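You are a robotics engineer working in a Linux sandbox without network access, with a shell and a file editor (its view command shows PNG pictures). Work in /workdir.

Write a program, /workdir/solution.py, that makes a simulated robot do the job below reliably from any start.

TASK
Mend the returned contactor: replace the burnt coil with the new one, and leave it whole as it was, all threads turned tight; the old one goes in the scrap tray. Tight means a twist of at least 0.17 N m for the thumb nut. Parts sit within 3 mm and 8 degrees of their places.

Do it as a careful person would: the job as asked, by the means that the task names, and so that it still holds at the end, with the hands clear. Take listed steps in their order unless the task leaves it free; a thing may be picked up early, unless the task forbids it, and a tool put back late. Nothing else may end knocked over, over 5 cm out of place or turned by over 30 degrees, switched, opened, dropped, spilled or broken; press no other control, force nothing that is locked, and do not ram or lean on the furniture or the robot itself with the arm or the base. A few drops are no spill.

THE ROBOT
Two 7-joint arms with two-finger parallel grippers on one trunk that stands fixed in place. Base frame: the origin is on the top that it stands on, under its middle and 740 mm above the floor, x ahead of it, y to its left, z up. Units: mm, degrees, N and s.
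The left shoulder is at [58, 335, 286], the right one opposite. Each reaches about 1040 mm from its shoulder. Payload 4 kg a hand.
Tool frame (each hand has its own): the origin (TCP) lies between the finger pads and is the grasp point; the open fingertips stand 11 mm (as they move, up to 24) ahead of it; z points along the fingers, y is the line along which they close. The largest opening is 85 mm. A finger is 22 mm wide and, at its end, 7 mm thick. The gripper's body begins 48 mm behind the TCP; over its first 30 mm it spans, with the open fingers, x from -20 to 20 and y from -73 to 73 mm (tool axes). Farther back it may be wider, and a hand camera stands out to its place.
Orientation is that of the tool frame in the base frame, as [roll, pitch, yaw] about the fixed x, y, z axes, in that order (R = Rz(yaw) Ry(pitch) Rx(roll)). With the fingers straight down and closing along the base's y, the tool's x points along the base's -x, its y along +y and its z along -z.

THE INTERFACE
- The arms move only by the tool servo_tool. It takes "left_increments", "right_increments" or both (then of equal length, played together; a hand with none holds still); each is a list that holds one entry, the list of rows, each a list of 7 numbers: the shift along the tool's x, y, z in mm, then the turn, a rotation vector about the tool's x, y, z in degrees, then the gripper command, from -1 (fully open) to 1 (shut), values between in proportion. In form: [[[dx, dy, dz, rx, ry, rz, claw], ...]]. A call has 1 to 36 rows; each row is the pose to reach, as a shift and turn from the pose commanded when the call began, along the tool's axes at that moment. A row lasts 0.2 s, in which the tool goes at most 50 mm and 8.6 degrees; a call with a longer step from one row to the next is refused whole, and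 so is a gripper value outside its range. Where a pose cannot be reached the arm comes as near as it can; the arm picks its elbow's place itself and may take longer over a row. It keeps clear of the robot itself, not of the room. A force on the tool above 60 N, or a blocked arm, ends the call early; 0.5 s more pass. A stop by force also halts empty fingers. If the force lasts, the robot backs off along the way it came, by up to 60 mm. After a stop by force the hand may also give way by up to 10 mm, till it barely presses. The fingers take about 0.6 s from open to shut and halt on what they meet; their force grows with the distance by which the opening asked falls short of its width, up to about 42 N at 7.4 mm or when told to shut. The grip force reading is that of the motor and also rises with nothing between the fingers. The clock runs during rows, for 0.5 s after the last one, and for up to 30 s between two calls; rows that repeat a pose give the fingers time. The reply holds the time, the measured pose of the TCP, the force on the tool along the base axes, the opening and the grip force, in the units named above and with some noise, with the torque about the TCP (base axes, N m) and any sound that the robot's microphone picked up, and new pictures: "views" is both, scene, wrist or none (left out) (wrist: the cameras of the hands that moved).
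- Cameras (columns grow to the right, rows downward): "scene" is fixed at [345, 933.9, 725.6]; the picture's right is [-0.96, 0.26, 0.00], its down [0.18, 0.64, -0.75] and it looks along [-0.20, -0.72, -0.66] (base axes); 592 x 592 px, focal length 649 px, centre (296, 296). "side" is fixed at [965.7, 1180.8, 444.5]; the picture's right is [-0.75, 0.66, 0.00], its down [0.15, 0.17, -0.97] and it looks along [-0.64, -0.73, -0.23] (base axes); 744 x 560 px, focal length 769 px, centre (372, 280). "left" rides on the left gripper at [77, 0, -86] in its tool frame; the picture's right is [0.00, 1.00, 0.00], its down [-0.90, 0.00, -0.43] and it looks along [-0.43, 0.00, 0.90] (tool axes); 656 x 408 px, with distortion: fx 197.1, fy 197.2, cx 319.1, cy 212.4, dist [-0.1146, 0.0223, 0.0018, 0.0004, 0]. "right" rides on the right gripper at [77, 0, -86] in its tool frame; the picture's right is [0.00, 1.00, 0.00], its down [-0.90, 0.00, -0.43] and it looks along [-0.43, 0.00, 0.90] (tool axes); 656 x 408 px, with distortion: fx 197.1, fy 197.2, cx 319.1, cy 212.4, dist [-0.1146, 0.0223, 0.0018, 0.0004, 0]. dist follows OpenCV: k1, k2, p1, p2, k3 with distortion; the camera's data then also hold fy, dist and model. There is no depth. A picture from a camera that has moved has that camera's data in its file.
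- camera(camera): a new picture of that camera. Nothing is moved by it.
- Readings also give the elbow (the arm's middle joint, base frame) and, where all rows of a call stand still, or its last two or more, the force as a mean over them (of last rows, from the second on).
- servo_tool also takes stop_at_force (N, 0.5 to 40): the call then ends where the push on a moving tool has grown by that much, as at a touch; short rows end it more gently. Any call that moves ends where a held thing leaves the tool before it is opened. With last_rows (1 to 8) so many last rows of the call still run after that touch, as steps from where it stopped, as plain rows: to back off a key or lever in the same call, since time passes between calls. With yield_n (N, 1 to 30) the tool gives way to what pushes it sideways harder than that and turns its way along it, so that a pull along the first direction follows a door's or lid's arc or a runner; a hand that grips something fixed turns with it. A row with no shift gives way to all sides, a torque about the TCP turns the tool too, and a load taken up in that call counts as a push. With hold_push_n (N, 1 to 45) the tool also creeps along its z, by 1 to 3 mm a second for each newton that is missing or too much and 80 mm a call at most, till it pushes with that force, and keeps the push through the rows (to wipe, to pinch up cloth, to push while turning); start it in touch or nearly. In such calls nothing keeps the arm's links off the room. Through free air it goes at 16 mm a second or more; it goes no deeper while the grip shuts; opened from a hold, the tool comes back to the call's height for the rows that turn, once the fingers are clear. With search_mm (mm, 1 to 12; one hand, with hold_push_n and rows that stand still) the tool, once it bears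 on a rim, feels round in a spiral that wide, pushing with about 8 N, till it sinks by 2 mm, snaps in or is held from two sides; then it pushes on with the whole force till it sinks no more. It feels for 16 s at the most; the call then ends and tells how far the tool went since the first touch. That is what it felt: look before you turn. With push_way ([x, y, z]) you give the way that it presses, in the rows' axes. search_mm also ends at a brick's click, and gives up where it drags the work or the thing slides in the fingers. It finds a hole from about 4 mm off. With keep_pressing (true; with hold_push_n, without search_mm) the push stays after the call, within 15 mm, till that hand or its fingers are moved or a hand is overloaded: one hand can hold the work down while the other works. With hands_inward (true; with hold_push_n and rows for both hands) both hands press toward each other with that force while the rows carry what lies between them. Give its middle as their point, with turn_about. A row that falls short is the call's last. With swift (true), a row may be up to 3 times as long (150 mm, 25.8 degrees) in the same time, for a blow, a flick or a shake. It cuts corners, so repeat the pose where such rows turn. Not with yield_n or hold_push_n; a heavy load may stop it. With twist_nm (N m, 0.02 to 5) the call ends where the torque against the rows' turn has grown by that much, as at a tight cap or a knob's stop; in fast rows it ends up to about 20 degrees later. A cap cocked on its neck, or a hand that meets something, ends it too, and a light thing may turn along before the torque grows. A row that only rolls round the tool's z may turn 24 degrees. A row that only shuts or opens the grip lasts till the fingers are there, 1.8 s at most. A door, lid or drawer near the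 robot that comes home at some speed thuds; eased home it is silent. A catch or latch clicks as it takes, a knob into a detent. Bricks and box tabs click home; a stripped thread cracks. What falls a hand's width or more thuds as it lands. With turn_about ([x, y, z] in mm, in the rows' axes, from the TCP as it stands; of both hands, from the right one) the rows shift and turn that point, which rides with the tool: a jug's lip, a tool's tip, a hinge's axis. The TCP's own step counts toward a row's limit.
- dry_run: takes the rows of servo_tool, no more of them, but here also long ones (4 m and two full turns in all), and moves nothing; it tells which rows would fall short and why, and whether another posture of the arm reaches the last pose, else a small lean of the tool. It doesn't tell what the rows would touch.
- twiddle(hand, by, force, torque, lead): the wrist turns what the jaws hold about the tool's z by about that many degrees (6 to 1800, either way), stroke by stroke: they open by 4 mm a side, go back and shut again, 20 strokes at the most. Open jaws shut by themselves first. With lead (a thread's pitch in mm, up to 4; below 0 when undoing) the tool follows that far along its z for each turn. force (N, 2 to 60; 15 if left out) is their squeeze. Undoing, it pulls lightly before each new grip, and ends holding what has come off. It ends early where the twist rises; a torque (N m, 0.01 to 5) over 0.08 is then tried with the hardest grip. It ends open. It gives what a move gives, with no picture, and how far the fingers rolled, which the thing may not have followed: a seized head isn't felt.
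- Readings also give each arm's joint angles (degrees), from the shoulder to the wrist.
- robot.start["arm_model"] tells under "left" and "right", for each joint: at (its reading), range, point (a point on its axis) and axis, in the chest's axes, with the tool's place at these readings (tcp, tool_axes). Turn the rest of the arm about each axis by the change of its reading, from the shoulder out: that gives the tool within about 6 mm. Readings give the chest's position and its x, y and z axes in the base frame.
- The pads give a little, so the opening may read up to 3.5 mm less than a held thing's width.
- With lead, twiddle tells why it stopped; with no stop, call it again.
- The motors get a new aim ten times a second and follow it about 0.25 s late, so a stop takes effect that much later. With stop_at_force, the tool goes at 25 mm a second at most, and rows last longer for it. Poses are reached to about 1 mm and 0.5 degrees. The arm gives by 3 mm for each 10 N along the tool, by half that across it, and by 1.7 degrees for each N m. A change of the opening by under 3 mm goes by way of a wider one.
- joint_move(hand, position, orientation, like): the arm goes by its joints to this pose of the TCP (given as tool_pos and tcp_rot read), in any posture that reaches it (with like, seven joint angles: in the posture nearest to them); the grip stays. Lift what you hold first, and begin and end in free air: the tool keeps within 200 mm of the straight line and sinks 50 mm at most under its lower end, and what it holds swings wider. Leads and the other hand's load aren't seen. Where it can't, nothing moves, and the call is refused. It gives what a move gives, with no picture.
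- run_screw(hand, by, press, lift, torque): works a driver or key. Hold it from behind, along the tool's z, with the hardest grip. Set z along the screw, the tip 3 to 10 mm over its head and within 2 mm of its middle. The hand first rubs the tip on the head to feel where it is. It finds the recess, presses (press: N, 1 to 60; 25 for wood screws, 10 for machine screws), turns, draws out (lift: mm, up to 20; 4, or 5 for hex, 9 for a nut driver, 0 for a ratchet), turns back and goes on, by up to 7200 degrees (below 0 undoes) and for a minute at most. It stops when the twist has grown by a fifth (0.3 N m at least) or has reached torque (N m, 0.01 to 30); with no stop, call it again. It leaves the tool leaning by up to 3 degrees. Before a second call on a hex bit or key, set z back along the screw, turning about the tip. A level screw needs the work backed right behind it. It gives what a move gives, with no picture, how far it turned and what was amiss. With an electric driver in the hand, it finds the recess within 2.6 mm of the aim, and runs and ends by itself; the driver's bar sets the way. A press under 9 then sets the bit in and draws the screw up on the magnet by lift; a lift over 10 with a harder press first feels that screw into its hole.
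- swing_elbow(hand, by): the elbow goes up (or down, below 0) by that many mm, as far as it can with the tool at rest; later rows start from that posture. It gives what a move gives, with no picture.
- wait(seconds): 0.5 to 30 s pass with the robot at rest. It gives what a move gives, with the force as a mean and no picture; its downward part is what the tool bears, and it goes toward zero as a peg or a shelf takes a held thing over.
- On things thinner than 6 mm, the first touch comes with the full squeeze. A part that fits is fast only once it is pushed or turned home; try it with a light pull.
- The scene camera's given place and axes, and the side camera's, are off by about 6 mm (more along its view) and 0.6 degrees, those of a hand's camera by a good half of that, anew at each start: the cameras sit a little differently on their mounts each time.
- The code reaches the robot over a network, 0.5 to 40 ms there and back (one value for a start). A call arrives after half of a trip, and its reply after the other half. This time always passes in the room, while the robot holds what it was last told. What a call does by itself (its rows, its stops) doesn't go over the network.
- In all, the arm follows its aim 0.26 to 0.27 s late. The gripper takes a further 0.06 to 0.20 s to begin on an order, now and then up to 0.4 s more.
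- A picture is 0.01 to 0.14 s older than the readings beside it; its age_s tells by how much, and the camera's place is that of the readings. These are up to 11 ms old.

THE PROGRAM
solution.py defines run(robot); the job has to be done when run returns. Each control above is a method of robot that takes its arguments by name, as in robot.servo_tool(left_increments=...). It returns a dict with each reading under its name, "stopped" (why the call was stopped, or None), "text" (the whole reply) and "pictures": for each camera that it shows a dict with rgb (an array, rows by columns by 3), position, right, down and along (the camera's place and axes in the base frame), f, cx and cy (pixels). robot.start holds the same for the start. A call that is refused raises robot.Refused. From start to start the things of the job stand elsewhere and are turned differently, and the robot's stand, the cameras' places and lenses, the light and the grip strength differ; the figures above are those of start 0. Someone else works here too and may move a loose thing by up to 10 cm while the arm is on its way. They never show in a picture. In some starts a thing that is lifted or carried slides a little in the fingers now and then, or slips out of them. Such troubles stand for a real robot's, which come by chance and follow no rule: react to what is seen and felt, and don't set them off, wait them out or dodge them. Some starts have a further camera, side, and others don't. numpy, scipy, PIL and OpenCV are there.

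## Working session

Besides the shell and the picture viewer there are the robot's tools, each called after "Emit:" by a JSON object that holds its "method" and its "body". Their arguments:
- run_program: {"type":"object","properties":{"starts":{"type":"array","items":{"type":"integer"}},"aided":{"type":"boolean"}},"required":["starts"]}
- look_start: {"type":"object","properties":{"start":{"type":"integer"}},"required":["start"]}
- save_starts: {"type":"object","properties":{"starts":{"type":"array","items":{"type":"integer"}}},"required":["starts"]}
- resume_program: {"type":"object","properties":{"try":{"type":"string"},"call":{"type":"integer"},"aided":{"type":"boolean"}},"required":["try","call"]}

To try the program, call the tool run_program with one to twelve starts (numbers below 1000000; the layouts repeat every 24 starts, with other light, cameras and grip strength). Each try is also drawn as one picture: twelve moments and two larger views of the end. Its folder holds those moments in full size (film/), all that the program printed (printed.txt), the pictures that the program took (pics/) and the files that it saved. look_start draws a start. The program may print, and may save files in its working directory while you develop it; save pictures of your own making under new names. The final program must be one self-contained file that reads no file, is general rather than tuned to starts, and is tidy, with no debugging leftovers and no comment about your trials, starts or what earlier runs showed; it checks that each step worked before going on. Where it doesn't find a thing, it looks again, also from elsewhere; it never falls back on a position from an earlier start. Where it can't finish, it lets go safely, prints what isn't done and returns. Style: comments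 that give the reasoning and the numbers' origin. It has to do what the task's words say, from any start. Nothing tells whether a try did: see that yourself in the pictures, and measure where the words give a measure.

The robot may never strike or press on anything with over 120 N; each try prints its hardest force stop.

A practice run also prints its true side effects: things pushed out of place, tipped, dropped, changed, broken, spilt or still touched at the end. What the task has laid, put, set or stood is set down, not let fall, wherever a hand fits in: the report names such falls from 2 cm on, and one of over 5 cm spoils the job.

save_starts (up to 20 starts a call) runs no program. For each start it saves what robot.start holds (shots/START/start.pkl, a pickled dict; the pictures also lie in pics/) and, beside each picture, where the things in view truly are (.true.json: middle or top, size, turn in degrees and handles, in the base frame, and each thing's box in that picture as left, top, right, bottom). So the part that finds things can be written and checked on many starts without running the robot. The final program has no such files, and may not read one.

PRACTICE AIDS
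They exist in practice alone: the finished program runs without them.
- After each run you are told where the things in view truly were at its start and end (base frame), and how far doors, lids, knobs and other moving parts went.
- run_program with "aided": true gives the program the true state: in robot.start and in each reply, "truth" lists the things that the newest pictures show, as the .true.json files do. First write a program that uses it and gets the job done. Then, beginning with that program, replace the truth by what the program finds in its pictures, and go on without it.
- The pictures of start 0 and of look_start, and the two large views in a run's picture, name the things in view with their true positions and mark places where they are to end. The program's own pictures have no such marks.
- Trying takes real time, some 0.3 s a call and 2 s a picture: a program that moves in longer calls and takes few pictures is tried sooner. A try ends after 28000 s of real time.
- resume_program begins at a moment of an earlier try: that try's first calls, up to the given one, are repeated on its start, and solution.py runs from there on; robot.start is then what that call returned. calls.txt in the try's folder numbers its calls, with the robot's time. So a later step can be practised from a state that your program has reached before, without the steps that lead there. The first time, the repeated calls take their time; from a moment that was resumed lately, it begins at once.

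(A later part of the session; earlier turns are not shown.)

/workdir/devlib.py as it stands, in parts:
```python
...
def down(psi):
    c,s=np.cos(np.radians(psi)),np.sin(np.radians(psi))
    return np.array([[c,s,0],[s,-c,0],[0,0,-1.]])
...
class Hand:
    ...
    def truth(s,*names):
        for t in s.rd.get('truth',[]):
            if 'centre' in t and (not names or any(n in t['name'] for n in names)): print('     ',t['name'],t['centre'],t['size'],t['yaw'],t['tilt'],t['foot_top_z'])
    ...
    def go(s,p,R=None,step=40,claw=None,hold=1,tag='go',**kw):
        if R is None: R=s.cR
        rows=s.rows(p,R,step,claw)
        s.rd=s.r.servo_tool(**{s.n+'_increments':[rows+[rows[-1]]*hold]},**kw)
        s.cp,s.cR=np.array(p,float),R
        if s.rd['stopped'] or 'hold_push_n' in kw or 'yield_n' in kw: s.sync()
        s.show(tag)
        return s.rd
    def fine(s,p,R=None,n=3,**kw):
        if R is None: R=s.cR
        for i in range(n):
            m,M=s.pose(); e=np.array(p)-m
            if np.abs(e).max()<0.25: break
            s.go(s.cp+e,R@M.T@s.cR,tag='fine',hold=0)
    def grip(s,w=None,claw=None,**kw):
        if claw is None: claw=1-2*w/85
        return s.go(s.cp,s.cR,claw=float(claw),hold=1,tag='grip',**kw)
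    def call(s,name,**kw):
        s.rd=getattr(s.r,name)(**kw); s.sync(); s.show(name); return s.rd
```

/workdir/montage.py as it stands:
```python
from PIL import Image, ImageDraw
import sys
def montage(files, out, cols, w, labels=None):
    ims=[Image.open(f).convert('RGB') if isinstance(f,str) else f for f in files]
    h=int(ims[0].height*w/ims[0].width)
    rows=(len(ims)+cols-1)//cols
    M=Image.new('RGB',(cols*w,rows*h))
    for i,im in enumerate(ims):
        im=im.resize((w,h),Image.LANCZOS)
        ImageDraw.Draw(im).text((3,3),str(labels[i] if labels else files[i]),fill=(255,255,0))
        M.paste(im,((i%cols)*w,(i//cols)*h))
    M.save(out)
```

Emit:
{"method": "run_program", "body": {"starts": [1], "aided": true}}

```text
start 1: the program ran to its end; ended at 277 s after 17 calls; force stops 0; side effects: none; picture: runs/004_start1/film.png
truly, at the start (base frame, mm): new coil middle [480.0, 492.0, 17.0], turned -78.0 degrees; contact head middle [364.0, 378.0, 79.0], turned -135.0 degrees; thumb nut middle [388.0, 402.0, 110.0], turned -135.0 degrees; thumb nut middle [340.0, 354.0, 110.0], turned -135.0 degrees; burnt coil middle [363.0, 379.0, 42.0], turned -135.0 degrees; scrap tray top [130.0, 132.0, 4.0], turned -138.0 degrees; magnet housing middle [364.0, 378.0, 62.0], turned -135.0 degrees; repair jig middle [364.0, 378.0, 9.0], turned -135.0 degrees; spare coil kit board middle [558.0, 639.0, 4.0], turned -131.0 degrees; coil change leaflet middle [564.0, 235.0, 133.0], turned -141.0 degrees; scrap tray middle [130.0, 132.0, 15.0], turned -138.0 degrees; yellow box middle [138.0, -74.0, 8.0], turned -134.0 degrees
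truly, at the end (base frame, mm): new coil middle [480.0, 492.0, 17.0], turned -78.0 degrees; contact head middle [364.0, 378.0, 79.0], turned -134.0 degrees; thumb nut middle [388.0, 402.0, 110.0], turned -134.0 degrees; thumb nut middle [340.0, 354.0, 116.0], turned 120.0 degrees; burnt coil middle [363.0, 379.0, 42.0], turned -134.0 degrees; scrap tray top [130.0, 132.0, 4.0], turned -138.0 degrees; magnet housing middle [364.0, 378.0, 62.0], turned -134.0 degrees; repair jig middle [364.0, 378.0, 9.0], turned -135.0 degrees; coil change leaflet middle [564.0, 235.0, 133.0], turned -141.0 degrees; scrap tray middle [130.0, 132.0, 15.0], turned -138.0 degrees; spare coil kit board middle [558.0, 639.0, 4.0], turned -131.0 degrees; yellow box middle [138.0, -74.0, 8.0], turned -134.0 degrees
102.0, 119.0]
      thumb nut [340.0, 354.0, 114.0] [25.0, 25.0, 17.0] -138.0 0 [106.0, 123.0]
twiddle t 224.1 p [340.4, 354.3, 137.4] [-178.8, -0.4, 135.0] F [0.1, 0.3, 1.0] T [-0.01, -0.01, 0.0] w 37.5 0.1 q [  33   16   48  130  -18   41 -107]  {'fingers rolled': -720.0, 'strokes': 6}
t: 224.1
left_tool_pos: [340.4, 354.3, 137.4]
left_tcp_rot: [-178.8, -0.4, 135.0]
left_ft_force: [0.1, 0.3, 1.0]
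left_mean force: [-0.07, -0.04, 0.08]
left_ft_torque: [-0.01, -0.01, 0.0]
left_grip_width: 37.5
left_grip_force: 0.1
left_joint angles: [33.2, 16.1, 47.5, 130.4, -18.5, 41.3, -107.4]
left_elbow: [164.3, 269.7, 688.9]
right_tool_pos: [373.5, 44.7, 353.9]
right_tcp_rot: [-180.0, 0.0, 180.0]
right_ft_force: [-0.7, -0.2, -0.6]
right_mean force: [0.07, -0.03, -0.08]
right_ft_torque: [-0.01, 0.03, 0.01]
right_grip_width: 85.1
right_grip_force: 0.1
right_joint angles: [49.9, 24.5, -0.1, 66.5, 0.0, 89.0, 130.0]
right_elbow: [174.6, -199.9, 671.6]
chest position: [0.2, -0.0, 285.8]
chest axes: [[1.0, 0.0, 0.0], [0.0, 1.0, 0.0], [0.0, 0.0, 1.0]]
fingers rolled: -720.0
strokes: 6
      thumb nut [388.0, 402.0, 110.0] [25.0, 25.0, 17.0] -135.0 0 [102.0, 119.0]
      thumb nut [340.0, 354.0, 116.0] [25.0, 25.0, 17.0] -138.0 0 [108.0, 125.0]
twiddle t 276.9 p [341.3, 355.3, 138.2] [-179.4, 1.3, 68.8] F [-0.4, -0.3, -0.2] T [0.0, 0.01, 0.01] w 37.5 0.1 q [ 21  14  32 130 -13  40 -48] it turns too hard, or the strokes slip, at about 0.69 N m {'fingers rolled': -274.0, 'strokes': 5}
t: 276.9
left_tool_pos: [341.3, 355.3, 138.2]
left_tcp_rot: [-179.4, 1.3, 68.8]
left_ft_force: [-0.4, -0.3, -0.2]
left_mean force: [-0.15, -0.23, 0.11]
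left_ft_torque: [0.0, 0.01, 0.01]
left_grip_width: 37.5
left_grip_force: 0.1
left_joint angles: [20.7, 14.0, 32.3, 129.9, -12.7, 40.2, -47.9]
left_elbow: [159.8, 295.7, 692.4]
right_tool_pos: [373.5, 44.7, 353.9]
right_tcp_rot: [-180.0, 0.0, 180.0]
right_ft_force: [-0.3, -0.2, 0.2]
right_mean force: [0.01, 0.01, 0.02]
right_ft_torque: [-0.02, 0.03, -0.04]
right_grip_width: 85.1
right_grip_force: 0.1
right_joint angles: [49.8, 24.5, -0.1, 66.5, 0.0, 89.0, 130.0]
right_elbow: [174.6, -199.9, 671.6]
chest position: [0.2, -0.0, 285.8]
chest axes: [[1.0, 0.0, 0.0], [0.0, 1.0, 0.0], [0.0, 0.0, 1.0]]
fingers rolled: -274.0
strokes: 5
stopped: it turns too hard, or the strokes slip, at about 0.69 N m
      thumb nut [388.0, 402.0, 110.0] [25.0, 25.0, 17.0] -134.0 0 [102.0, 119.0]
      thumb nut [340.0, 354.0, 116.0] [25.0, 25.0, 17.0] 120.0 0 [108.0, 125.0]
```

```bash
cd /workdir; cat runs/004_start1/calls.txt; grep -v '^right\|^chest\|^left\|^t:\|^fingers\|^strokes' runs/004_start1/printed.txt | cut -c1-300; cat > mm.py <<'E'
import sys,glob
from montage import *
# usage: mm.py run cam [crop x0 y0 x1 y1] -> pics/m.png
run,cam=sys.argv[1:3]
d=glob.glob(f'runs/{run}_*')[0]
F=sorted(glob.glob(f'{d}/pics/0*_{cam}.png'))
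sel=sys.argv[3] if len(sys.argv)>3 else ':'
F=eval(f'F[{sel}]') if ':' in sel else [F[int(i)] for i in sel.split(',')]
ims=[Image.open(f) for f in F]
w=656;cols=3
if len(sys.argv)>4:
    ims=[im.crop(tuple(map(int,sys.argv[4:8]))) for im in ims]
    w=int(sys.argv[8]);cols=int(sys.argv[9])
montage(ims,'pics/m.png',min(cols,len(ims)),w,[f.split('/')[-1] for f in F])
E
python3 mm.py 004 left 1: 220 150 420 350 400 5
```

```text
1 2.2 s servo_tool
2 2.9 s servo_tool
3 3.7 s servo_tool
4 4.4 s servo_tool
5 5.7 s servo_tool
6 6.5 s servo_tool
7 7.2 s servo_tool
8 8.0 s servo_tool
9 9.4 s servo_tool
10 80.9 s twiddle
11 80.9 s camera
12 152.3 s twiddle
13 152.3 s camera
14 224.1 s twiddle
15 224.1 s camera
16 276.9 s twiddle
17 276.9 s camera
go t 2.2 p [339.5, 353.1, 171.9] [-180.0, -0.2, 135.0] F [-0.2, 0.8, 0.2] T [-0.04, 0.02, 0.03] w 42.6 0.1 q [  13    8   20  127   -3   46 -126]  
fine t 2.9 p [340.9, 354.5, 169.1] [180.0, -0.2, 135.2] F [0.4, 0.2, 0.6] T [-0.01, -0.01, -0.02] w 42.6 0.1 q [  13    8   20  128   -4   45 -125]  
fine t 3.7 p [339.5, 354.0, 170.2] [-180.0, 0.5, 134.7] F [0.8, -0.4, -0.3] T [-0.02, -0.01, -0.01] w 42.6 0.1 q [  12    8   20  128   -4   45 -124]  
fine t 4.4 p [339.7, 353.7, 170.2] [179.9, -0.2, 135.2] F [0.2, -0.4, -0.7] T [-0.02, 0.0, 0.01] w 42.6 0.2 q [  13    8   20  128   -4   45 -126]  
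go t 5.7 p [340.3, 352.9, 130.3] [180.0, -0.2, 135.2] F [0.7, -0.7, -0.5] T [0.0, 0.03, -0.01] w 42.6 0.1 q [  11   14   19  131   -7   36 -122]  
fine t 6.5 p [340.0, 354.7, 129.1] [179.9, -0.2, 135.2] F [-0.1, 0.4, -0.3] T [-0.01, 0.0, 0.02] w 42.6 0.0 q [  11   14   19  132   -7   36 -122]  
fine t 7.2 p [339.6, 353.6, 127.7] [-179.9, 0.5, 134.7] F [0.4, 0.4, -0.4] T [0.02, 0.0, 0.01] w 42.6 0.0 q [  10   14   19  132   -8   35 -120]  
fine t 8.0 p [339.9, 354.5, 129.9] [179.9, -0.2, 135.2] F [1.1, 0.7, -0.6] T [-0.02, -0.02, -0.01] w 42.6 0.1 q [  11   14   19  131   -7   36 -122]  
grip t 9.4 p [340.0, 354.5, 129.8] [179.9, -0.2, 135.2] F [0.5, -0.1, 0.4] T [0.01, 0.0, -0.02] w 40.3 0.0 q [  11   14   19  131   -7   36 -122]  
twiddle t 80.9 p [339.6, 354.7, 132.3] [-179.0, -0.6, 135.0] F [0.1, -0.6, -0.2] T [0.0, 0.02, -0.03] w 38.0 0.1 q [  32   17   46  131  -19   40 -107]  {'fingers rolled': -720.0, 'strokes': 6}
      thumb nut [388.0, 402.0, 110.0] [25.0, 25.0, 17.0] -135.0 0 [102.0, 119.0]
      thumb nut [340.0, 354.0, 112.0] [25.0, 25.0, 17.0] -136.0 0 [104.0, 121.0]
twiddle t 152.3 p [340.0, 354.5, 134.7] [-178.8, -0.5, 134.6] F [-0.6, -0.6, 0.6] T [-0.02, 0.02, -0.01] w 38.0 0.0 q [  33   17   47  131  -19   41 -106]  {'fingers rolled': -720.0, 'strokes': 6}
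      thumb nut [388.0, 402.0, 110.0] [25.0, 25.0, 17.0] -135.0 0 [102.0, 119.0]
      thumb nut [340.0, 354.0, 114.0] [25.0, 25.0, 17.0] -138.0 0 [106.0, 123.0]
twiddle t 224.1 p [340.4, 354.3, 137.4] [-178.8, -0.4, 135.0] F [0.1, 0.3, 1.0] T [-0.01, -0.01, 0.0] w 37.5 0.1 q [  33   16   48  130  -18   41 -107]  {'fingers rolled': -720.0, 'strokes': 6}
      thumb nut [388.0, 402.0, 110.0] [25.0, 25.0, 17.0] -135.0 0 [102.0, 119.0]
      thumb nut [340.0, 354.0, 116.0] [25.0, 25.0, 17.0] -138.0 0 [108.0, 125.0]
twiddle t 276.9 p [341.3, 355.3, 138.2] [-179.4, 1.3, 68.8] F [-0.4, -0.3, -0.2] T [0.0, 0.01, 0.01] w 37.5 0.1 q [ 21  14  32 130 -13  40 -48] it turns too hard, or the strokes slip, at about 0.69 N m {'fingers rolled': -274.0, 'strokes': 5}
stopped: it turns too hard, or the strokes slip, at about 0.69 N m
      thumb nut [388.0, 402.0, 110.0] [25.0, 25.0, 17.0] -134.0 0 [102.0, 119.0]
      thumb nut [340.0, 354.0, 116.0] [25.0, 25.0, 17.0] 120.0 0 [108.0, 125.0]
```

View /workdir/pics/m.png

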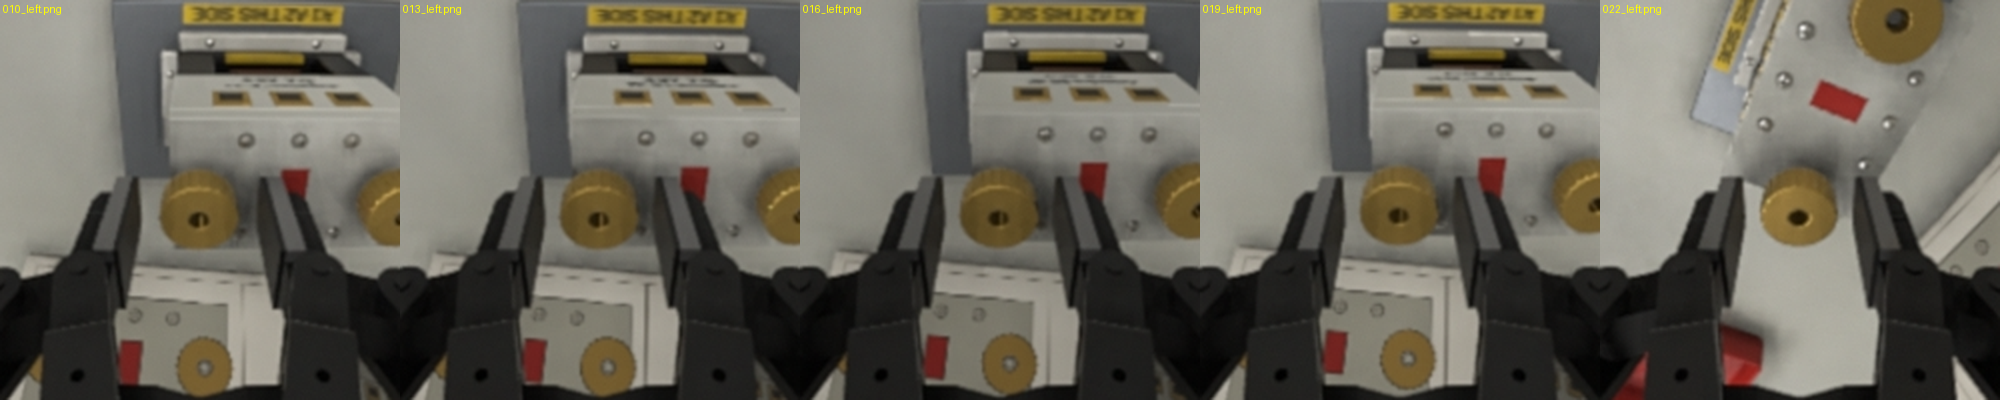

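```bash
cd /workdir; cat > solution.py <<'E'
import sys; sys.path.insert(0,'/workdir')
from devlib import *
def run(robot):
    L=Hand(robot,'left',robot.start,claw=1-2*38/85)
    n1=np.array([340,354,0.])
    L.go(n1+[0,0,136],down(75))
    for k in range(4):
        L.grip(20)
        for a in range(1,7):
            L.go(n1+[0,0,136+a*20/360+k/3],down(75+20*a),hold=2)
        r=robot.camera(camera='left'); L.rd['truth']=r['truth']; L.truth('nut')
        p=L.cp.copy()
        L.go(p+[0,0,2],hold=2,tag='pull')
        L.go(p+[0,0,4],hold=2,tag='pull',views='wrist'); L.truth('nut')
        if L.rd['left_ft_force'][2]>-3: 
            L.go(p+[0,0,30],step=5,hold=2,tag='pull',views='wrist'); L.truth('nut'); break
        L.go(p)
        L.grip(38)
        L.go(L.cp,down(75))
E
```

```text
(no output)
```

Emit:
{"method": "resume_program", "body": {"try": "004_start1", "call": 15, "aided": true}}

```text
start 1: the program ran to its end; ended at 242 s after 12 calls; force stops 0; side effects: rw nut is still touched; picture: runs/005_start1/film.png
truly, at the start (base frame, mm): new coil middle [480.0, 492.0, 17.0], turned -78.0 degrees; contact head middle [364.0, 378.0, 79.0], turned -135.0 degrees; thumb nut middle [388.0, 402.0, 110.0], turned -135.0 degrees; thumb nut middle [340.0, 354.0, 110.0], turned -135.0 degrees; burnt coil middle [363.0, 379.0, 42.0], turned -135.0 degrees; scrap tray top [130.0, 132.0, 4.0], turned -138.0 degrees; magnet housing middle [364.0, 378.0, 62.0], turned -135.0 degrees; repair jig middle [364.0, 378.0, 9.0], turned -135.0 degrees; spare coil kit board middle [558.0, 639.0, 4.0], turned -131.0 degrees; coil change leaflet middle [564.0, 235.0, 133.0], turned -141.0 degrees; scrap tray middle [130.0, 132.0, 15.0], turned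 -138.0 degrees; yellow box middle [138.0, -74.0, 8.0], turned -134.0 degrees
truly, at the end (base frame, mm): new coil middle [480.0, 492.0, 17.0], turned -78.0 degrees; contact head middle [364.0, 378.0, 79.0], turned -135.0 degrees; thumb nut middle [388.0, 402.0, 110.0], turned -135.0 degrees; thumb nut middle [340.0, 354.0, 146.0], turned -18.0 degrees; burnt coil middle [363.0, 379.0, 42.0], turned -135.0 degrees; scrap tray top [130.0, 132.0, 4.0], turned -138.0 degrees; magnet housing middle [364.0, 378.0, 62.0], turned -135.0 degrees; repair jig middle [364.0, 378.0, 9.0], turned -135.0 degrees; coil change leaflet middle [564.0, 235.0, 133.0], turned -141.0 degrees; scrap tray middle [130.0, 132.0, 15.0], turned -138.0 degrees; spare coil kit board middle [558.0, 639.0, 4.0], turned -131.0 degrees; yellow box middle [138.0, -74.0, 8.0], turned -134.0 degrees
go t 226.5 p [339.8, 353.8, 136.8] [-179.9, 0.1, 74.8] F [0.7, 0.0, -0.5] T [0.02, 0.01, 0.02] w 37.7 0.1 q [ 22  13  32 131 -12  38 -56]  
grip t 227.8 p [339.7, 353.8, 136.7] [-179.9, 0.1, 74.8] F [0.7, -0.4, -0.1] T [-0.03, -0.01, 0.01] w 24.5 23.6 q [ 22  13  32 131 -12  38 -56]  
go t 229.4 p [340.0, 354.0, 136.8] [-179.9, 0.1, 95.0] F [-0.9, -0.5, 0.1] T [0.01, 0.0, -0.01] w 24.5 23.5 q [ 26  14  37 131 -13  38 -74]  
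go t 230.9 p [340.0, 354.2, 136.8] [-180.0, 0.1, 114.9] F [0.7, -0.2, -0.9] T [0.02, 0.01, 0.02] w 24.5 23.3 q [ 29  14  42 131 -15  39 -91]  
go t 232.5 p [340.1, 354.3, 136.8] [-180.0, 0.2, 135.0] F [-0.9, -0.6, 0.4] T [-0.02, 0.02, 0.0] w 24.5 23.6 q [  33   15   46  132  -18   39 -109]  
go t 234.0 p [339.9, 354.2, 136.8] [-179.8, -0.1, 155.1] F [0.3, 1.2, 0.9] T [0.0, 0.02, 0.01] w 24.5 23.4 q [  37   16   52  132  -20   40 -126]  
go t 235.6 p [340.1, 354.4, 136.7] [-179.9, 0.0, 175.1] F [0.0, -0.1, -0.4] T [-0.01, 0.04, -0.01] w 24.5 23.9 q [  41   18   57  132  -23   41 -142]  
go t 237.1 p [340.1, 354.4, 136.7] [-180.0, 0.0, -165.1] F [0.4, 0.1, 0.0] T [0.02, 0.01, 0.0] w 24.5 23.8 q [  46   20   65  132  -27   43 -157]  
      thumb nut [388.0, 402.0, 110.0] [25.0, 25.0, 17.0] -135.0 0 [102.0, 119.0]
      thumb nut [340.0, 354.0, 116.0] [25.0, 25.0, 17.0] -18.0 0 [108.0, 125.0]
pull t 238.3 p [340.1, 354.6, 138.6] [-180.0, 0.0, -165.1] F [-0.6, -0.6, 0.2] T [-0.02, 0.02, -0.01] w 24.5 23.6 q [  46   20   65  132  -27   43 -157]  
pull t 239.4 p [340.0, 354.3, 140.3] [-180.0, 0.0, -165.1] F [0.4, 0.4, 0.4] T [0.01, 0.02, 0.02] w 24.5 23.6 q [  47   19   65  132  -26   43 -158]  
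      thumb nut [388.0, 402.0, 110.0] [25.0, 25.0, 17.0] -135.0 0 [102.0, 119.0]
      thumb nut [340.0, 354.0, 120.0] [25.0, 25.0, 17.0] -18.0 0 [112.0, 129.0]
pull t 241.6 p [340.2, 354.4, 166.5] [-180.0, 0.0, -165.1] F [0.4, -0.1, -0.5] T [0.01, 0.03, 0.03] w 24.5 23.1 q [  55   17   74  129  -22   48 -161]  
      thumb nut [388.0, 402.0, 110.0] [25.0, 25.0, 17.0] -135.0 0 [102.0, 119.0]
      thumb nut [340.0, 354.0, 146.0] [25.0, 25.0, 17.0] -18.0 0 [138.0, 155.0]
```

```bash
cd /workdir; tail -3 runs/005_start1/calls.txt; cat > solution.py <<'E'
import sys; sys.path.insert(0,'/workdir')
from devlib import *
def run(robot):
    L=Hand(robot,'left',robot.start,claw=1-2*20/85)
    n2=np.array([388,402,0.])
    L.go([330,520,166],down(180))
    L.go([330,520,40])
    L.go([330,520,15],step=2,stop_at_force=3)
    L.go(L.cp,claw=0,views='wrist'); L.truth('nut')
    L.go([330,520,170])
    L.go(n2+[0,0,170],down(45))
    L.go(n2+[0,0,129],step=15)
    L.fine(n2+[0,0,129],n=1)
    z=129
    for k in range(16):
        L.grip(claw=1 if k==0 else 1-2*20/85,tag='') if 0 else L.grip(claw=1 if k==0 else 1-2*20/85)
        rows=[[0,0,-(20*a/360),0,0,-20.*a,L.claw] for a in range(1,10)]
        r=L.call('servo_tool',left_increments=[rows+[rows[-1]]],twist_nm=0.5 if k else 1.5)
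        z+=0.5
        p=L.cp.copy()
        L.go(p+[0,0,3],hold=2,tag='pull')
        if L.rd['left_ft_force'][2]>-3: 
            L.go(p+[0,0,40],step=5,hold=2,tag='pull',views='wrist'); L.truth('nut'); break
        L.go(p)
        L.grip(36)
        rows=[[0,0,0,0,0,20.*a,L.claw] for a in range(1,10)]
        r=L.call('servo_tool',left_increments=[rows])
        L.go(n2+[0,0,z],down(45),views='wrist' if k%4==0 else 'none'); L.truth('nut') if k%4==0 else 0
    L.go([380,560,170],down(180))
    L.go([380,560,40])
    L.go([380,560,15],step=2,stop_at_force=3)
    L.go(L.cp,claw=0,views='wrist'); L.truth('nut')
    L.go([380,560,170],claw=-1)
    c=np.array([364,378,0.])
    L.go(c+[0,0,170],down(45),views='wrist')
    L.go(c+[0,0,130],down(45),views='wrist')
    L.go(c+[0,0,100],down(45),step=10,views='wrist')
    L.grip(claw=1,views='wrist')
    L.go(c+[0,0,120],down(45),step=3,views='wrist')
    L.go(c+[0,0,200],down(45),step=6,views='both');L.truth()
    robot.camera(camera='side')
E
```

```text
25 238.3 s servo_tool
26 239.4 s servo_tool
27 241.6 s servo_tool
```

Emit:
{"method": "resume_program", "body": {"try": "005_start1", "call": 27, "aided": true}}

```text
start 1: the program ran to its end; ended at 422 s after 108 calls; force stops 0; side effects: rw head is still touched; picture: runs/006_start1/film.png
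truly, at the start (base frame, mm): new coil middle [480.0, 492.0, 17.0], turned -78.0 degrees; contact head middle [364.0, 378.0, 79.0], turned -135.0 degrees; thumb nut middle [388.0, 402.0, 110.0], turned -135.0 degrees; thumb nut middle [340.0, 354.0, 110.0], turned -135.0 degrees; burnt coil middle [363.0, 379.0, 42.0], turned -135.0 degrees; scrap tray top [130.0, 132.0, 4.0], turned -138.0 degrees; magnet housing middle [364.0, 378.0, 62.0], turned -135.0 degrees; repair jig middle [364.0, 378.0, 9.0], turned -135.0 degrees; spare coil kit board middle [558.0, 639.0, 4.0], turned -131.0 degrees; coil change leaflet middle [564.0, 235.0, 133.0], turned -141.0 degrees; scrap tray middle [130.0, 132.0, 15.0], turned -138.0 degrees; yellow box middle [138.0, -74.0, 8.0], turned -134.0 degrees
truly, at the end (base frame, mm): new coil middle [480.0, 492.0, 17.0], turned -78.0 degrees; sprung armature middle [364.0, 378.0, 70.0], turned -135.0 degrees; contact head middle [364.0, 378.0, 180.0], turned -135.0 degrees; thumb nut middle [379.0, 560.0, 9.0], turned -11.0 degrees; thumb nut middle [329.0, 520.0, 9.0], turned -33.0 degrees; burnt coil middle [363.0, 378.0, 42.0], turned -135.0 degrees; scrap tray top [130.0, 132.0, 4.0], turned -138.0 degrees; magnet housing middle [364.0, 378.0, 62.0], turned -135.0 degrees; repair jig middle [364.0, 378.0, 9.0], turned -135.0 degrees; coil change leaflet middle [564.0, 235.0, 133.0], turned -141.0 degrees; spare coil kit board middle [558.0, 639.0, 4.0], turned -131.0 degrees; scrap tray middle [130.0, 132.0, 15.0], turned -138.0 degrees; yellow box middle [138.0, -74.0, 8.0], turned -134.0 degrees
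ommanded pose now lies on the row's line, as far along as the tool got {'stopped in row 8 (left hand)': "the force on the tool changed by as much as was asked; the commanded pose now lies on the row's line, as far along as the tool got"}
go t 406.8 p [379.6, 559.9, 27.6] [-179.7, -0.3, 179.6] F [0.5, 0.3, 0.2] T [0.04, -0.01, -0.04] w 42.5 0.0 q [ -1  48  52 117 -56  45 -91]  
      thumb nut [379.0, 560.0, 9.0] [25.0, 25.0, 17.0] -11.0 0 [0.0, 17.0]
      thumb nut [329.0, 520.0, 9.0] [25.0, 25.0, 17.0] -33.0 0 [0.0, 17.0]
go t 408.4 p [381.4, 560.2, 169.5] [-179.6, -0.4, 179.6] F [-0.1, 0.1, 0.0] T [0.0, 0.0, -0.03] w 84.7 0.1 q [   9   34   68  109  -36   62 -106]  
go t 412.5 p [364.7, 378.2, 169.0] [-179.9, -0.1, 45.0] F [-1.2, 0.5, 0.0] T [0.01, 0.01, -0.02] w 84.7 0.0 q [ 20  12  35 124 -10  46 -24]  
go t 413.5 p [364.0, 378.1, 128.9] [-179.9, -0.1, 45.1] F [1.0, 0.2, -0.1] T [-0.02, 0.03, 0.02] w 84.7 0.0 q [ 19  18  35 128 -16  39 -18]  
go t 414.8 p [363.8, 378.6, 99.1] [-179.9, -0.1, 45.1] F [0.3, -0.3, 0.4] T [0.01, 0.02, 0.02] w 84.7 0.1 q [ 15  22  32 130 -21  33 -13]  
grip t 416.7 p [363.8, 378.3, 99.3] [-179.9, 0.0, 45.1] F [-0.1, -0.8, 0.1] T [0.06, -0.01, 0.0] w 55.9 40.9 q [ 15  22  31 130 -21  33 -13]  
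go t 418.8 p [364.4, 377.0, 118.6] [180.0, 0.1, 45.1] F [0.2, 1.3, -2.1] T [-0.02, 0.04, -0.03] w 55.9 40.5 q [ 18  20  34 128 -18  37 -16]  
go t 422.4 p [364.0, 377.3, 200.5] [-179.9, 0.1, 45.1] F [0.3, 0.1, -2.2] T [-0.02, 0.04, 0.0] w 55.9 40.5 q [ 24   9  37 120  -7  53 -28]  
      new coil [480.0, 492.0, 17.0] [36.0, 45.0, 33.0] -78.0 0 [0.0, 33.0]
      sprung armature [364.0, 378.0, 70.0] [52.0, 46.0, 42.0] -135.0 0 [49.0, 91.0]
      contact head [364.0, 378.0, 180.0] [88.0, 56.0, 46.0] -135.0 0 [157.0, 204.0]
      thumb nut [379.0, 560.0, 9.0] [25.0, 25.0, 17.0] -11.0 0 [0.0, 17.0]
      thumb nut [329.0, 520.0, 9.0] [25.0, 25.0, 17.0] -33.0 0 [0.0, 17.0]
      burnt coil [363.0, 378.0, 42.0] [36.0, 45.0, 33.0] -135.0 0 [25.0, 58.0]
      magnet housing [364.0, 378.0, 62.0] [88.0, 56.0, 104.0] -135.0 0 [10.0, 114.0]
      repair jig [364.0, 378.0, 9.0] [160.0, 110.0, 17.0] -135.0 0 [0.0, 17.0]
      coil change leaflet [564.0, 235.0, 133.0] [420.0, 193.0, 265.0] -141.0 0 [0.0, 265.0]
      spare coil kit board [558.0, 639.0, 4.0] [120.0, 130.0, 8.0] -131.0 0 [0.0, 8.0]
      scrap tray [130.0, 132.0, 15.0] [150.0, 120.0, 30.0] -138.0 0 [0.0, 30.0]
      yellow box [138.0, -74.0, 8.0] [56.0, 36.0, 16.0] -134.0 0 [0.0, 16.0]
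```

```bash
cd /workdir; grep -v '^grip' runs/006_start1/printed.txt | sed 's/q \[[^]]*\]//' | cut -c1-150 | (head -22; echo ...; grep '^pull\|^servo' | awk 'NR%3==1 || NR>28' | tail -16); python3 mm.py 006 left=0 2>/dev/null; python3 mm.py 006 left -6:
```

```text
go t 243.3 p [329.2, 521.5, 167.0] [180.0, -0.1, -179.7] F [-0.5, 0.4, -0.5] T [-0.05, -0.04, -0.03] w 24.4 23.8   
go t 245.0 p [327.2, 520.2, 40.5] [180.0, -0.1, -179.7] F [0.4, 0.2, -0.5] T [0.02, -0.01, -0.02] w 24.4 23.3   
go t 247.1 p [328.7, 519.9, 28.6] [180.0, -0.1, -179.7] F [-0.2, 0.7, 0.1] T [0.02, 0.01, -0.01] w 24.4 23.3  stopped in row 8 (left hand): the force 
go t 248.7 p [328.7, 519.9, 28.5] [180.0, -0.1, -179.7] F [-0.4, -0.1, -0.3] T [-0.01, 0.03, -0.01] w 42.0 0.1   
      thumb nut [388.0, 402.0, 110.0] [25.0, 25.0, 17.0] -135.0 0 [102.0, 119.0]
      thumb nut [329.0, 520.0, 9.0] [25.0, 25.0, 17.0] -33.0 0 [0.0, 17.0]
go t 250.2 p [332.5, 520.5, 171.1] [180.0, 0.0, -179.7] F [-0.1, 0.0, -0.5] T [-0.04, -0.02, 0.01] w 42.0 0.1   
go t 254.3 p [388.0, 401.3, 170.5] [-179.8, -0.2, 44.8] F [-0.5, 0.1, -0.2] T [-0.05, 0.0, 0.03] w 42.0 0.0   
go t 255.7 p [387.4, 400.9, 128.7] [-179.8, -0.1, 44.9] F [0.2, -0.2, 0.2] T [-0.02, 0.02, 0.0] w 42.0 0.1   
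fine t 256.4 p [387.9, 402.5, 129.1] [179.9, 0.3, 44.9] F [-0.3, 0.7, -0.8] T [0.0, -0.02, -0.01] w 42.0 0.0   
servo_tool t 261.0 p [388.8, 402.3, 129.6] [-179.9, -0.1, -135.0] F [-0.6, -1.6, 0.3] T [-0.03, 0.07, 0.01] w 24.8 40.4   
pull t 262.2 p [388.3, 402.0, 130.4] [-179.9, 0.0, -135.0] F [-0.8, -0.4, -3.5] T [0.02, -0.05, 0.0] w 24.8 40.6   
go t 263.1 p [388.7, 402.5, 129.6] [-179.9, -0.1, -135.1] F [-1.0, -2.7, 0.5] T [-0.05, 0.02, 0.0] w 24.8 40.4   
servo_tool t 266.8 p [389.4, 403.2, 131.1] [179.5, 0.1, 44.7] F [-0.5, -0.2, 0.9] T [0.02, 0.0, -0.02] w 36.3 0.0   
go t 267.8 p [388.0, 401.1, 128.7] [-179.8, 0.1, 44.9] F [-0.7, 0.3, -0.1] T [0.0, -0.01, -0.03] w 36.3 0.1   
      thumb nut [389.0, 402.0, 111.0] [25.0, 25.0, 17.0] 45.0 0 [102.0, 119.0]
      thumb nut [329.0, 520.0, 9.0] [25.0, 25.0, 17.0] -33.0 0 [0.0, 17.0]
servo_tool t 271.8 p [388.7, 401.6, 130.1] [179.9, 0.1, -134.7] F [1.8, 2.0, -0.7] T [-0.09, -0.08, 0.03] w 24.9 24.5   
pull t 272.9 p [387.1, 401.1, 131.3] [179.9, 0.1, -134.9] F [0.2, -0.4, -4.2] T [-0.05, -0.17, 0.03] w 24.9 23.4   
go t 273.9 p [388.4, 402.3, 129.9] [179.8, 0.2, -134.9] F [1.3, 2.9, -1.4] T [-0.02, -0.13, -0.03] w 24.9 24.1   
servo_tool t 277.6 p [387.4, 401.4, 129.4] [-179.6, -0.1, 45.0] F [-0.4, -0.3, 0.1] T [-0.04, -0.02, 0.01] w 35.7 0.2   
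go t 278.5 p [388.1, 402.3, 130.1] [179.7, 0.0, 45.2] F [-0.6, 0.0, 0.3] T [0.0, -0.02, -0.01] w 35.7 0.1   
...
servo_tool t 317.9 p [387.5, 401.4, 132.2] [-179.6, -0.2, -134.5] F [1.2, 0.4, -2.1] T [0.05, -0.06, 0.02] w 24.4 23.4   
servo_tool t 330.0 p [387.8, 402.3, 132.1] [180.0, 0.3, -134.6] F [1.2, 3.1, 0.9] T [0.03, -0.01, 0.0] w 24.9 23.4   
servo_tool t 340.9 p [388.6, 401.2, 132.2] [-180.0, 0.3, -134.8] F [-1.0, 2.2, -1.0] T [0.06, 0.04, -0.01] w 24.9 23.5   
servo_tool t 352.4 p [388.6, 401.9, 133.2] [-179.9, -0.1, -134.8] F [-1.7, -1.1, -0.2] T [-0.02, -0.06, 0.01] w 24.8 23.6   
servo_tool t 363.3 p [388.1, 402.7, 134.4] [180.0, 0.2, -134.6] F [2.2, 1.9, 0.8] T [0.0, -0.01, 0.02] w 24.7 24.2   
servo_tool t 374.1 p [388.1, 401.6, 135.0] [-179.9, 0.0, -134.8] F [-1.4, -2.6, 0.2] T [-0.03, 0.06, -0.01] w 25.0 23.1   
servo_tool t 384.8 p [388.8, 401.9, 135.0] [-179.8, -0.3, -134.5] F [0.4, 2.3, 0.0] T [-0.01, -0.01, 0.03] w 24.8 23.1   
servo_tool t 396.5 p [387.9, 401.0, 136.5] [179.9, 0.4, -134.4] F [0.4, 3.3, -0.7] T [0.07, -0.04, 0.02] w 25.0 23.3   
```

View /workdir/pics/m.png

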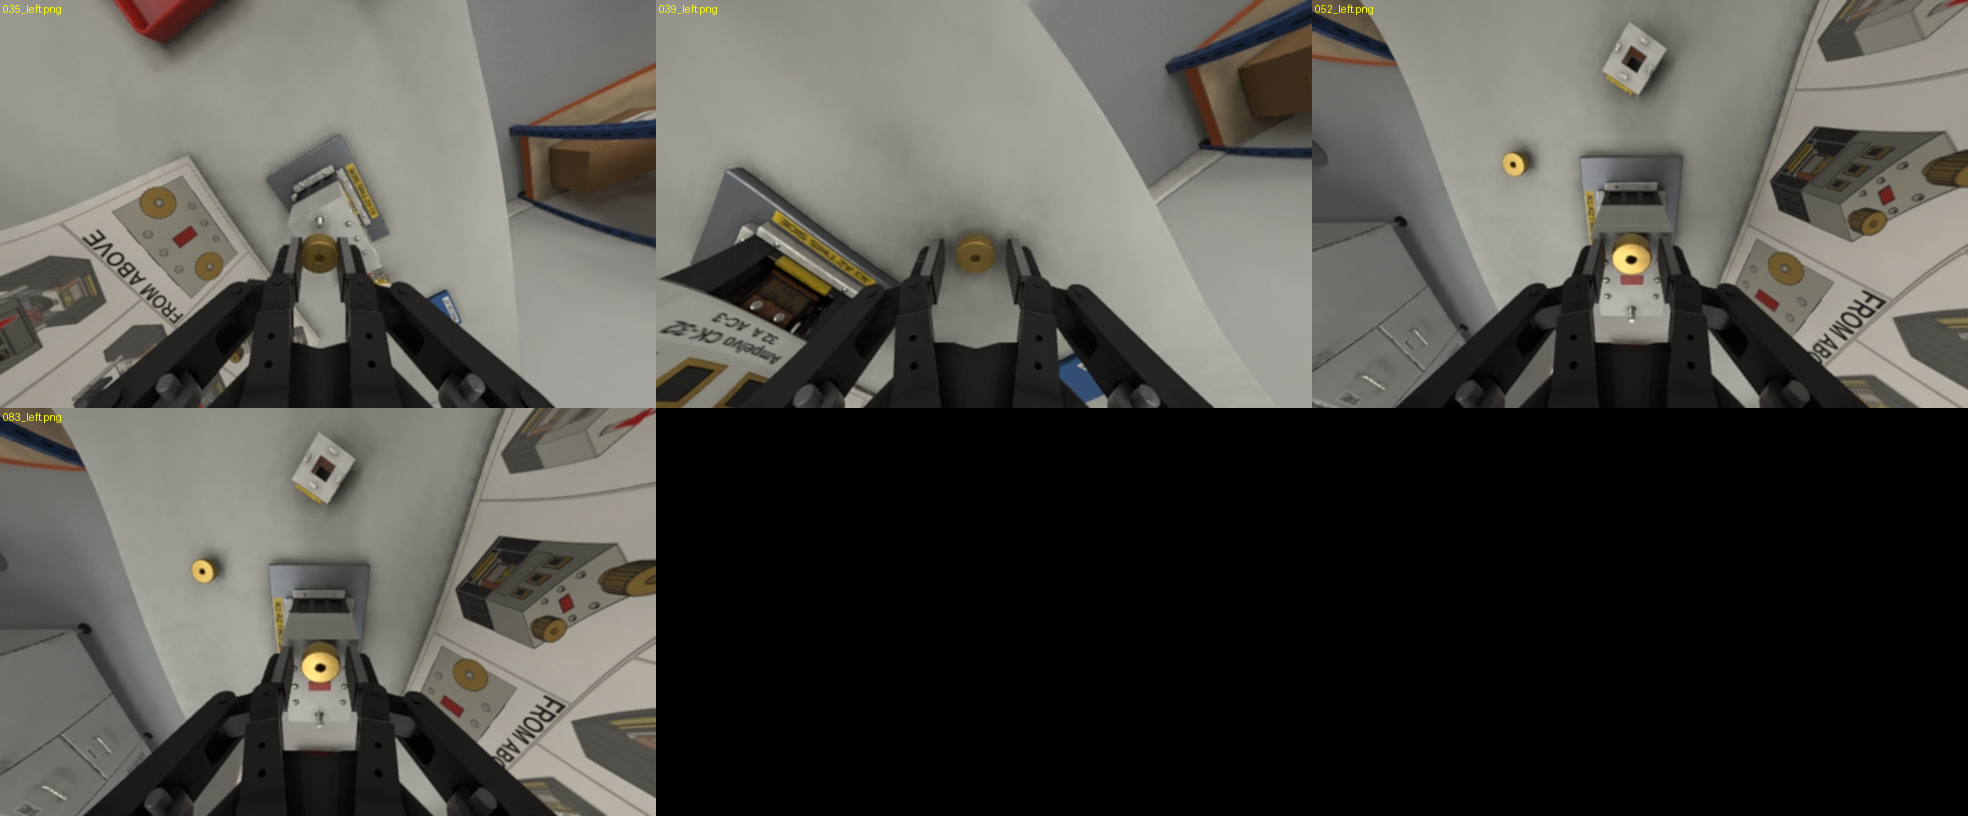

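```bash
cd /workdir; sed -i 's#pics/0\*_#pics/*_#' mm.py; sed -i "s#F=sorted(glob.glob(f'{d}/pics/\*_{cam}.png'))#F=sorted(glob.glob(f'{d}/pics/*_{cam}.png'),key=lambda f:int(f.split('/')[-1].split('_')[0]))#" mm.py; grep '^pull' runs/006_start1/printed.txt | sed 's/q \[[^]]*\]//' | cut -c1-130|tail -6;  python3 mm.py 006 left -6: 170 60 470 360 450 3; cp pics/m.png pics/m1.png;  python3 -c "
from PIL import Image
import glob
f=sorted(glob.glob('runs/006_start1/pics/*_side.png'))[-1]; g=sorted(glob.glob('runs/006_start1/pics/*_scene.png'))[-1]
M=Image.new('RGB',(1400,700)); M.paste(Image.open(f).crop((350,220,520,390)).resize((700,700),Image.LANCZOS),(0,0)); M.paste(Image.open(g).crop((170,280,340,450)).resize((700,700),Image.LANCZOS),(700,0)); M.save('pics/m2.png')"
```

```text
pull t 353.6 p [388.3, 401.8, 133.9] [-179.9, -0.1, -134.9] F [-0.5, -1.2, -6.9] T [-0.01, -0.07, 0.0] w 24.8 23.3   
pull t 364.4 p [387.0, 401.4, 135.6] [179.9, -0.3, -134.6] F [0.7, 0.2, -3.6] T [0.04, -0.09, 0.06] w 24.7 23.5   
pull t 375.2 p [387.5, 401.6, 136.3] [-180.0, 0.2, -134.9] F [-1.9, -1.0, -7.4] T [-0.02, -0.05, 0.0] w 25.0 23.6   
pull t 385.9 p [388.3, 401.4, 135.9] [-179.8, -0.4, -134.6] F [-1.8, -1.0, -4.7] T [0.06, -0.03, 0.02] w 24.8 23.4   
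pull t 397.6 p [387.4, 401.0, 138.8] [179.8, 0.2, -134.6] F [1.0, 2.8, -0.3] T [0.08, -0.06, -0.02] w 25.0 23.0   
pull t 400.2 p [387.1, 400.6, 175.6] [179.8, 0.0, -134.7] F [-0.3, -0.5, -0.7] T [0.01, 0.01, 0.03] w 24.5 22.6   
```

View /workdir/pics/m1.png

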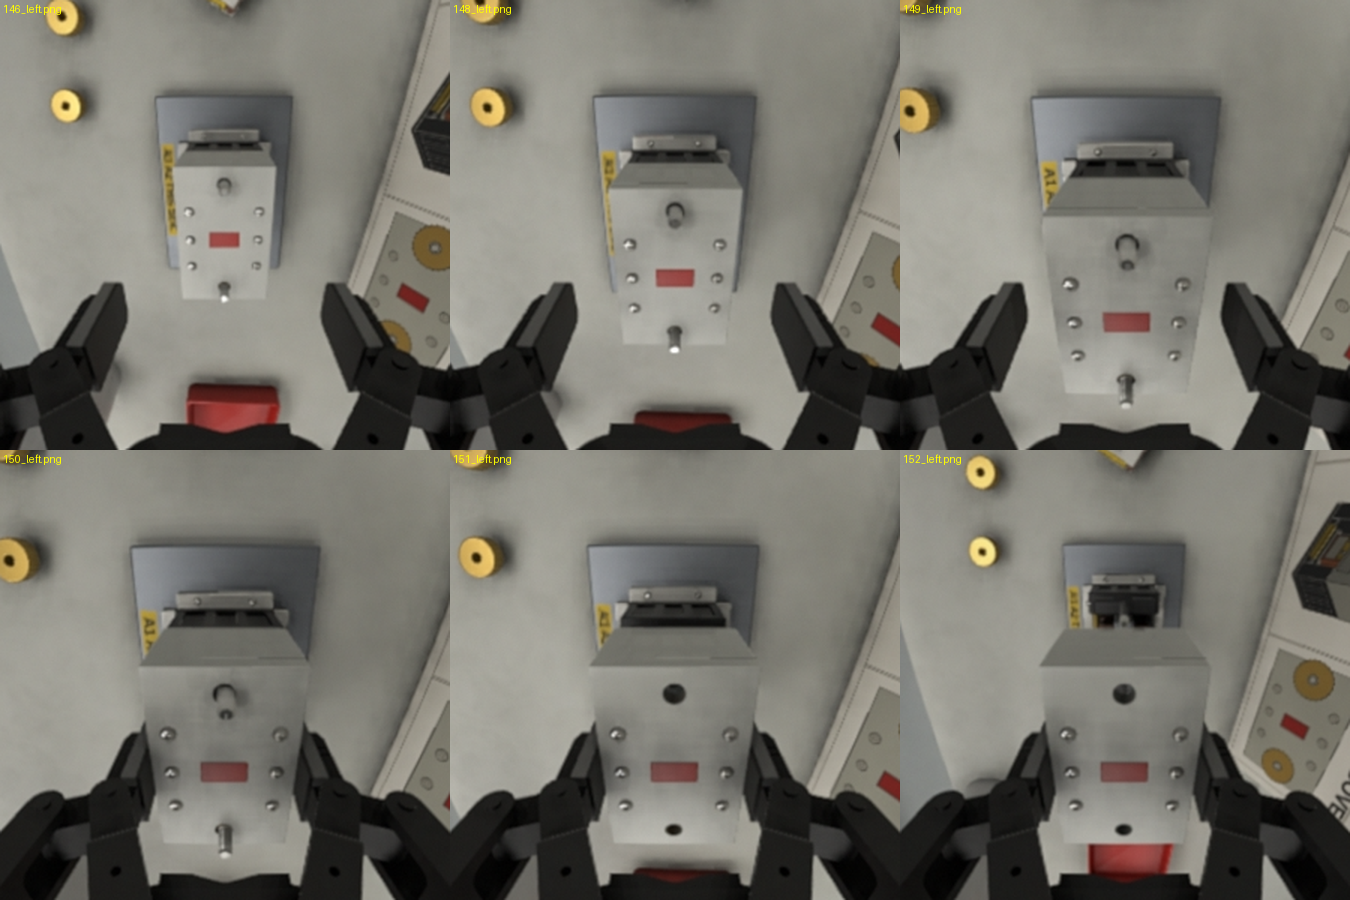

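View /workdir/pics/m2.png

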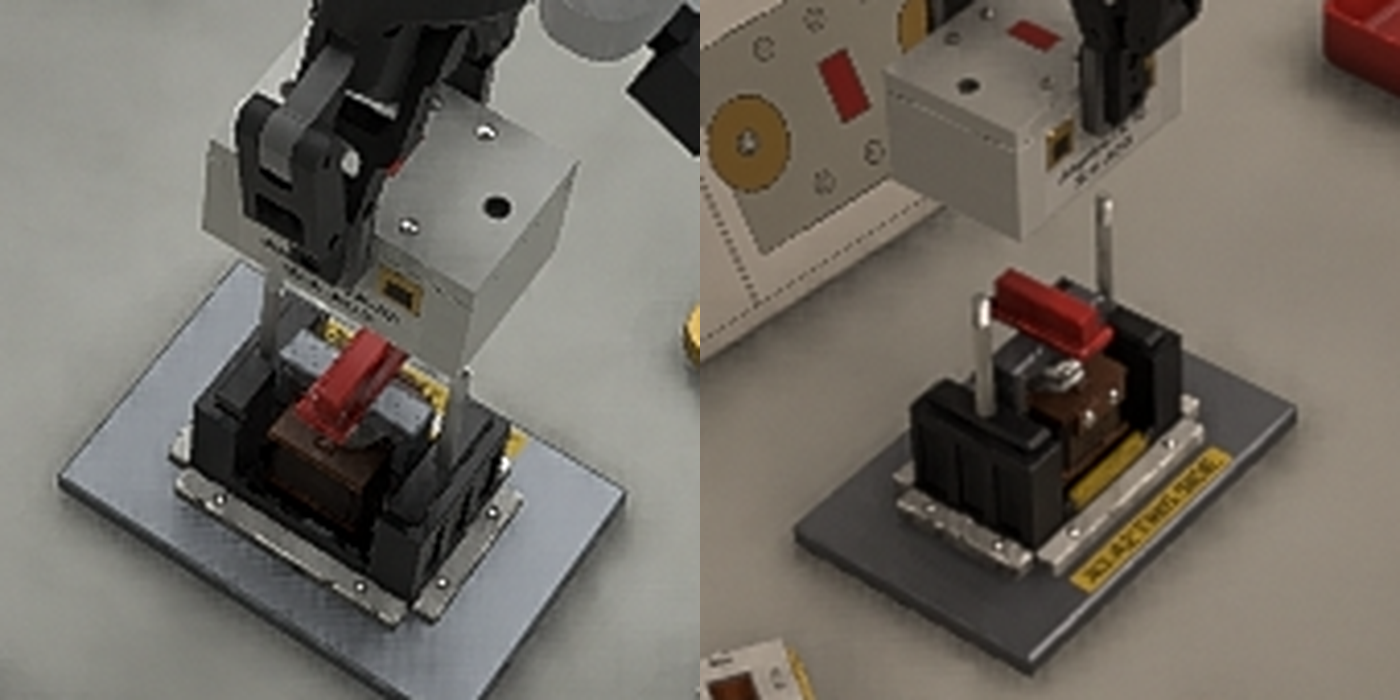

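```bash
cd /workdir; tail -2 runs/006_start1/calls.txt; cat > solution.py <<'E'
import sys; sys.path.insert(0,'/workdir')
from devlib import *
def run(robot):
    L=Hand(robot,'left',robot.start,claw=1)
    c=np.array([364,378,0.])
    L.go([440,650,200],down(45))
    L.go([440,650,55])
    L.go([440,650,30],step=2,stop_at_force=4)
    L.go(L.cp,claw=-1,views='wrist'); L.truth('head')
    L.go([440,650,200])
    L.go(c+[0,0,170],down(45),views='wrist')
    L.go(c+[0,0,130],down(45),views='wrist')
    L.go(c+[0,0,150],down(135),views='wrist')
    L.go(c+[0,0,130],down(135),claw=0.2,views='wrist')
    L.go(c+[0,0,104],down(135),step=8,views='wrist')
    L.fine(c+[0,0,104],n=1)
    L.grip(claw=1,views='wrist'); L.truth('arma')
    L.go(c+[0,0,120],step=2,views='wrist'); L.truth('arma')
    L.go(c+[0,0,190],step=6,views='both'); L.truth('arma','burnt')
    robot.camera(camera='side')
    R=Hand(robot,'right',L.rd)
    # look at the held armature from the side with the other hand
    print(robot.dry_run(right_increments=[R.rows([330,250,170],down(225)@Rot.from_euler('y',45,degrees=True).as_matrix())])['text'])
E
```

```text
134 422.4 s servo_tool
135 422.4 s camera
```

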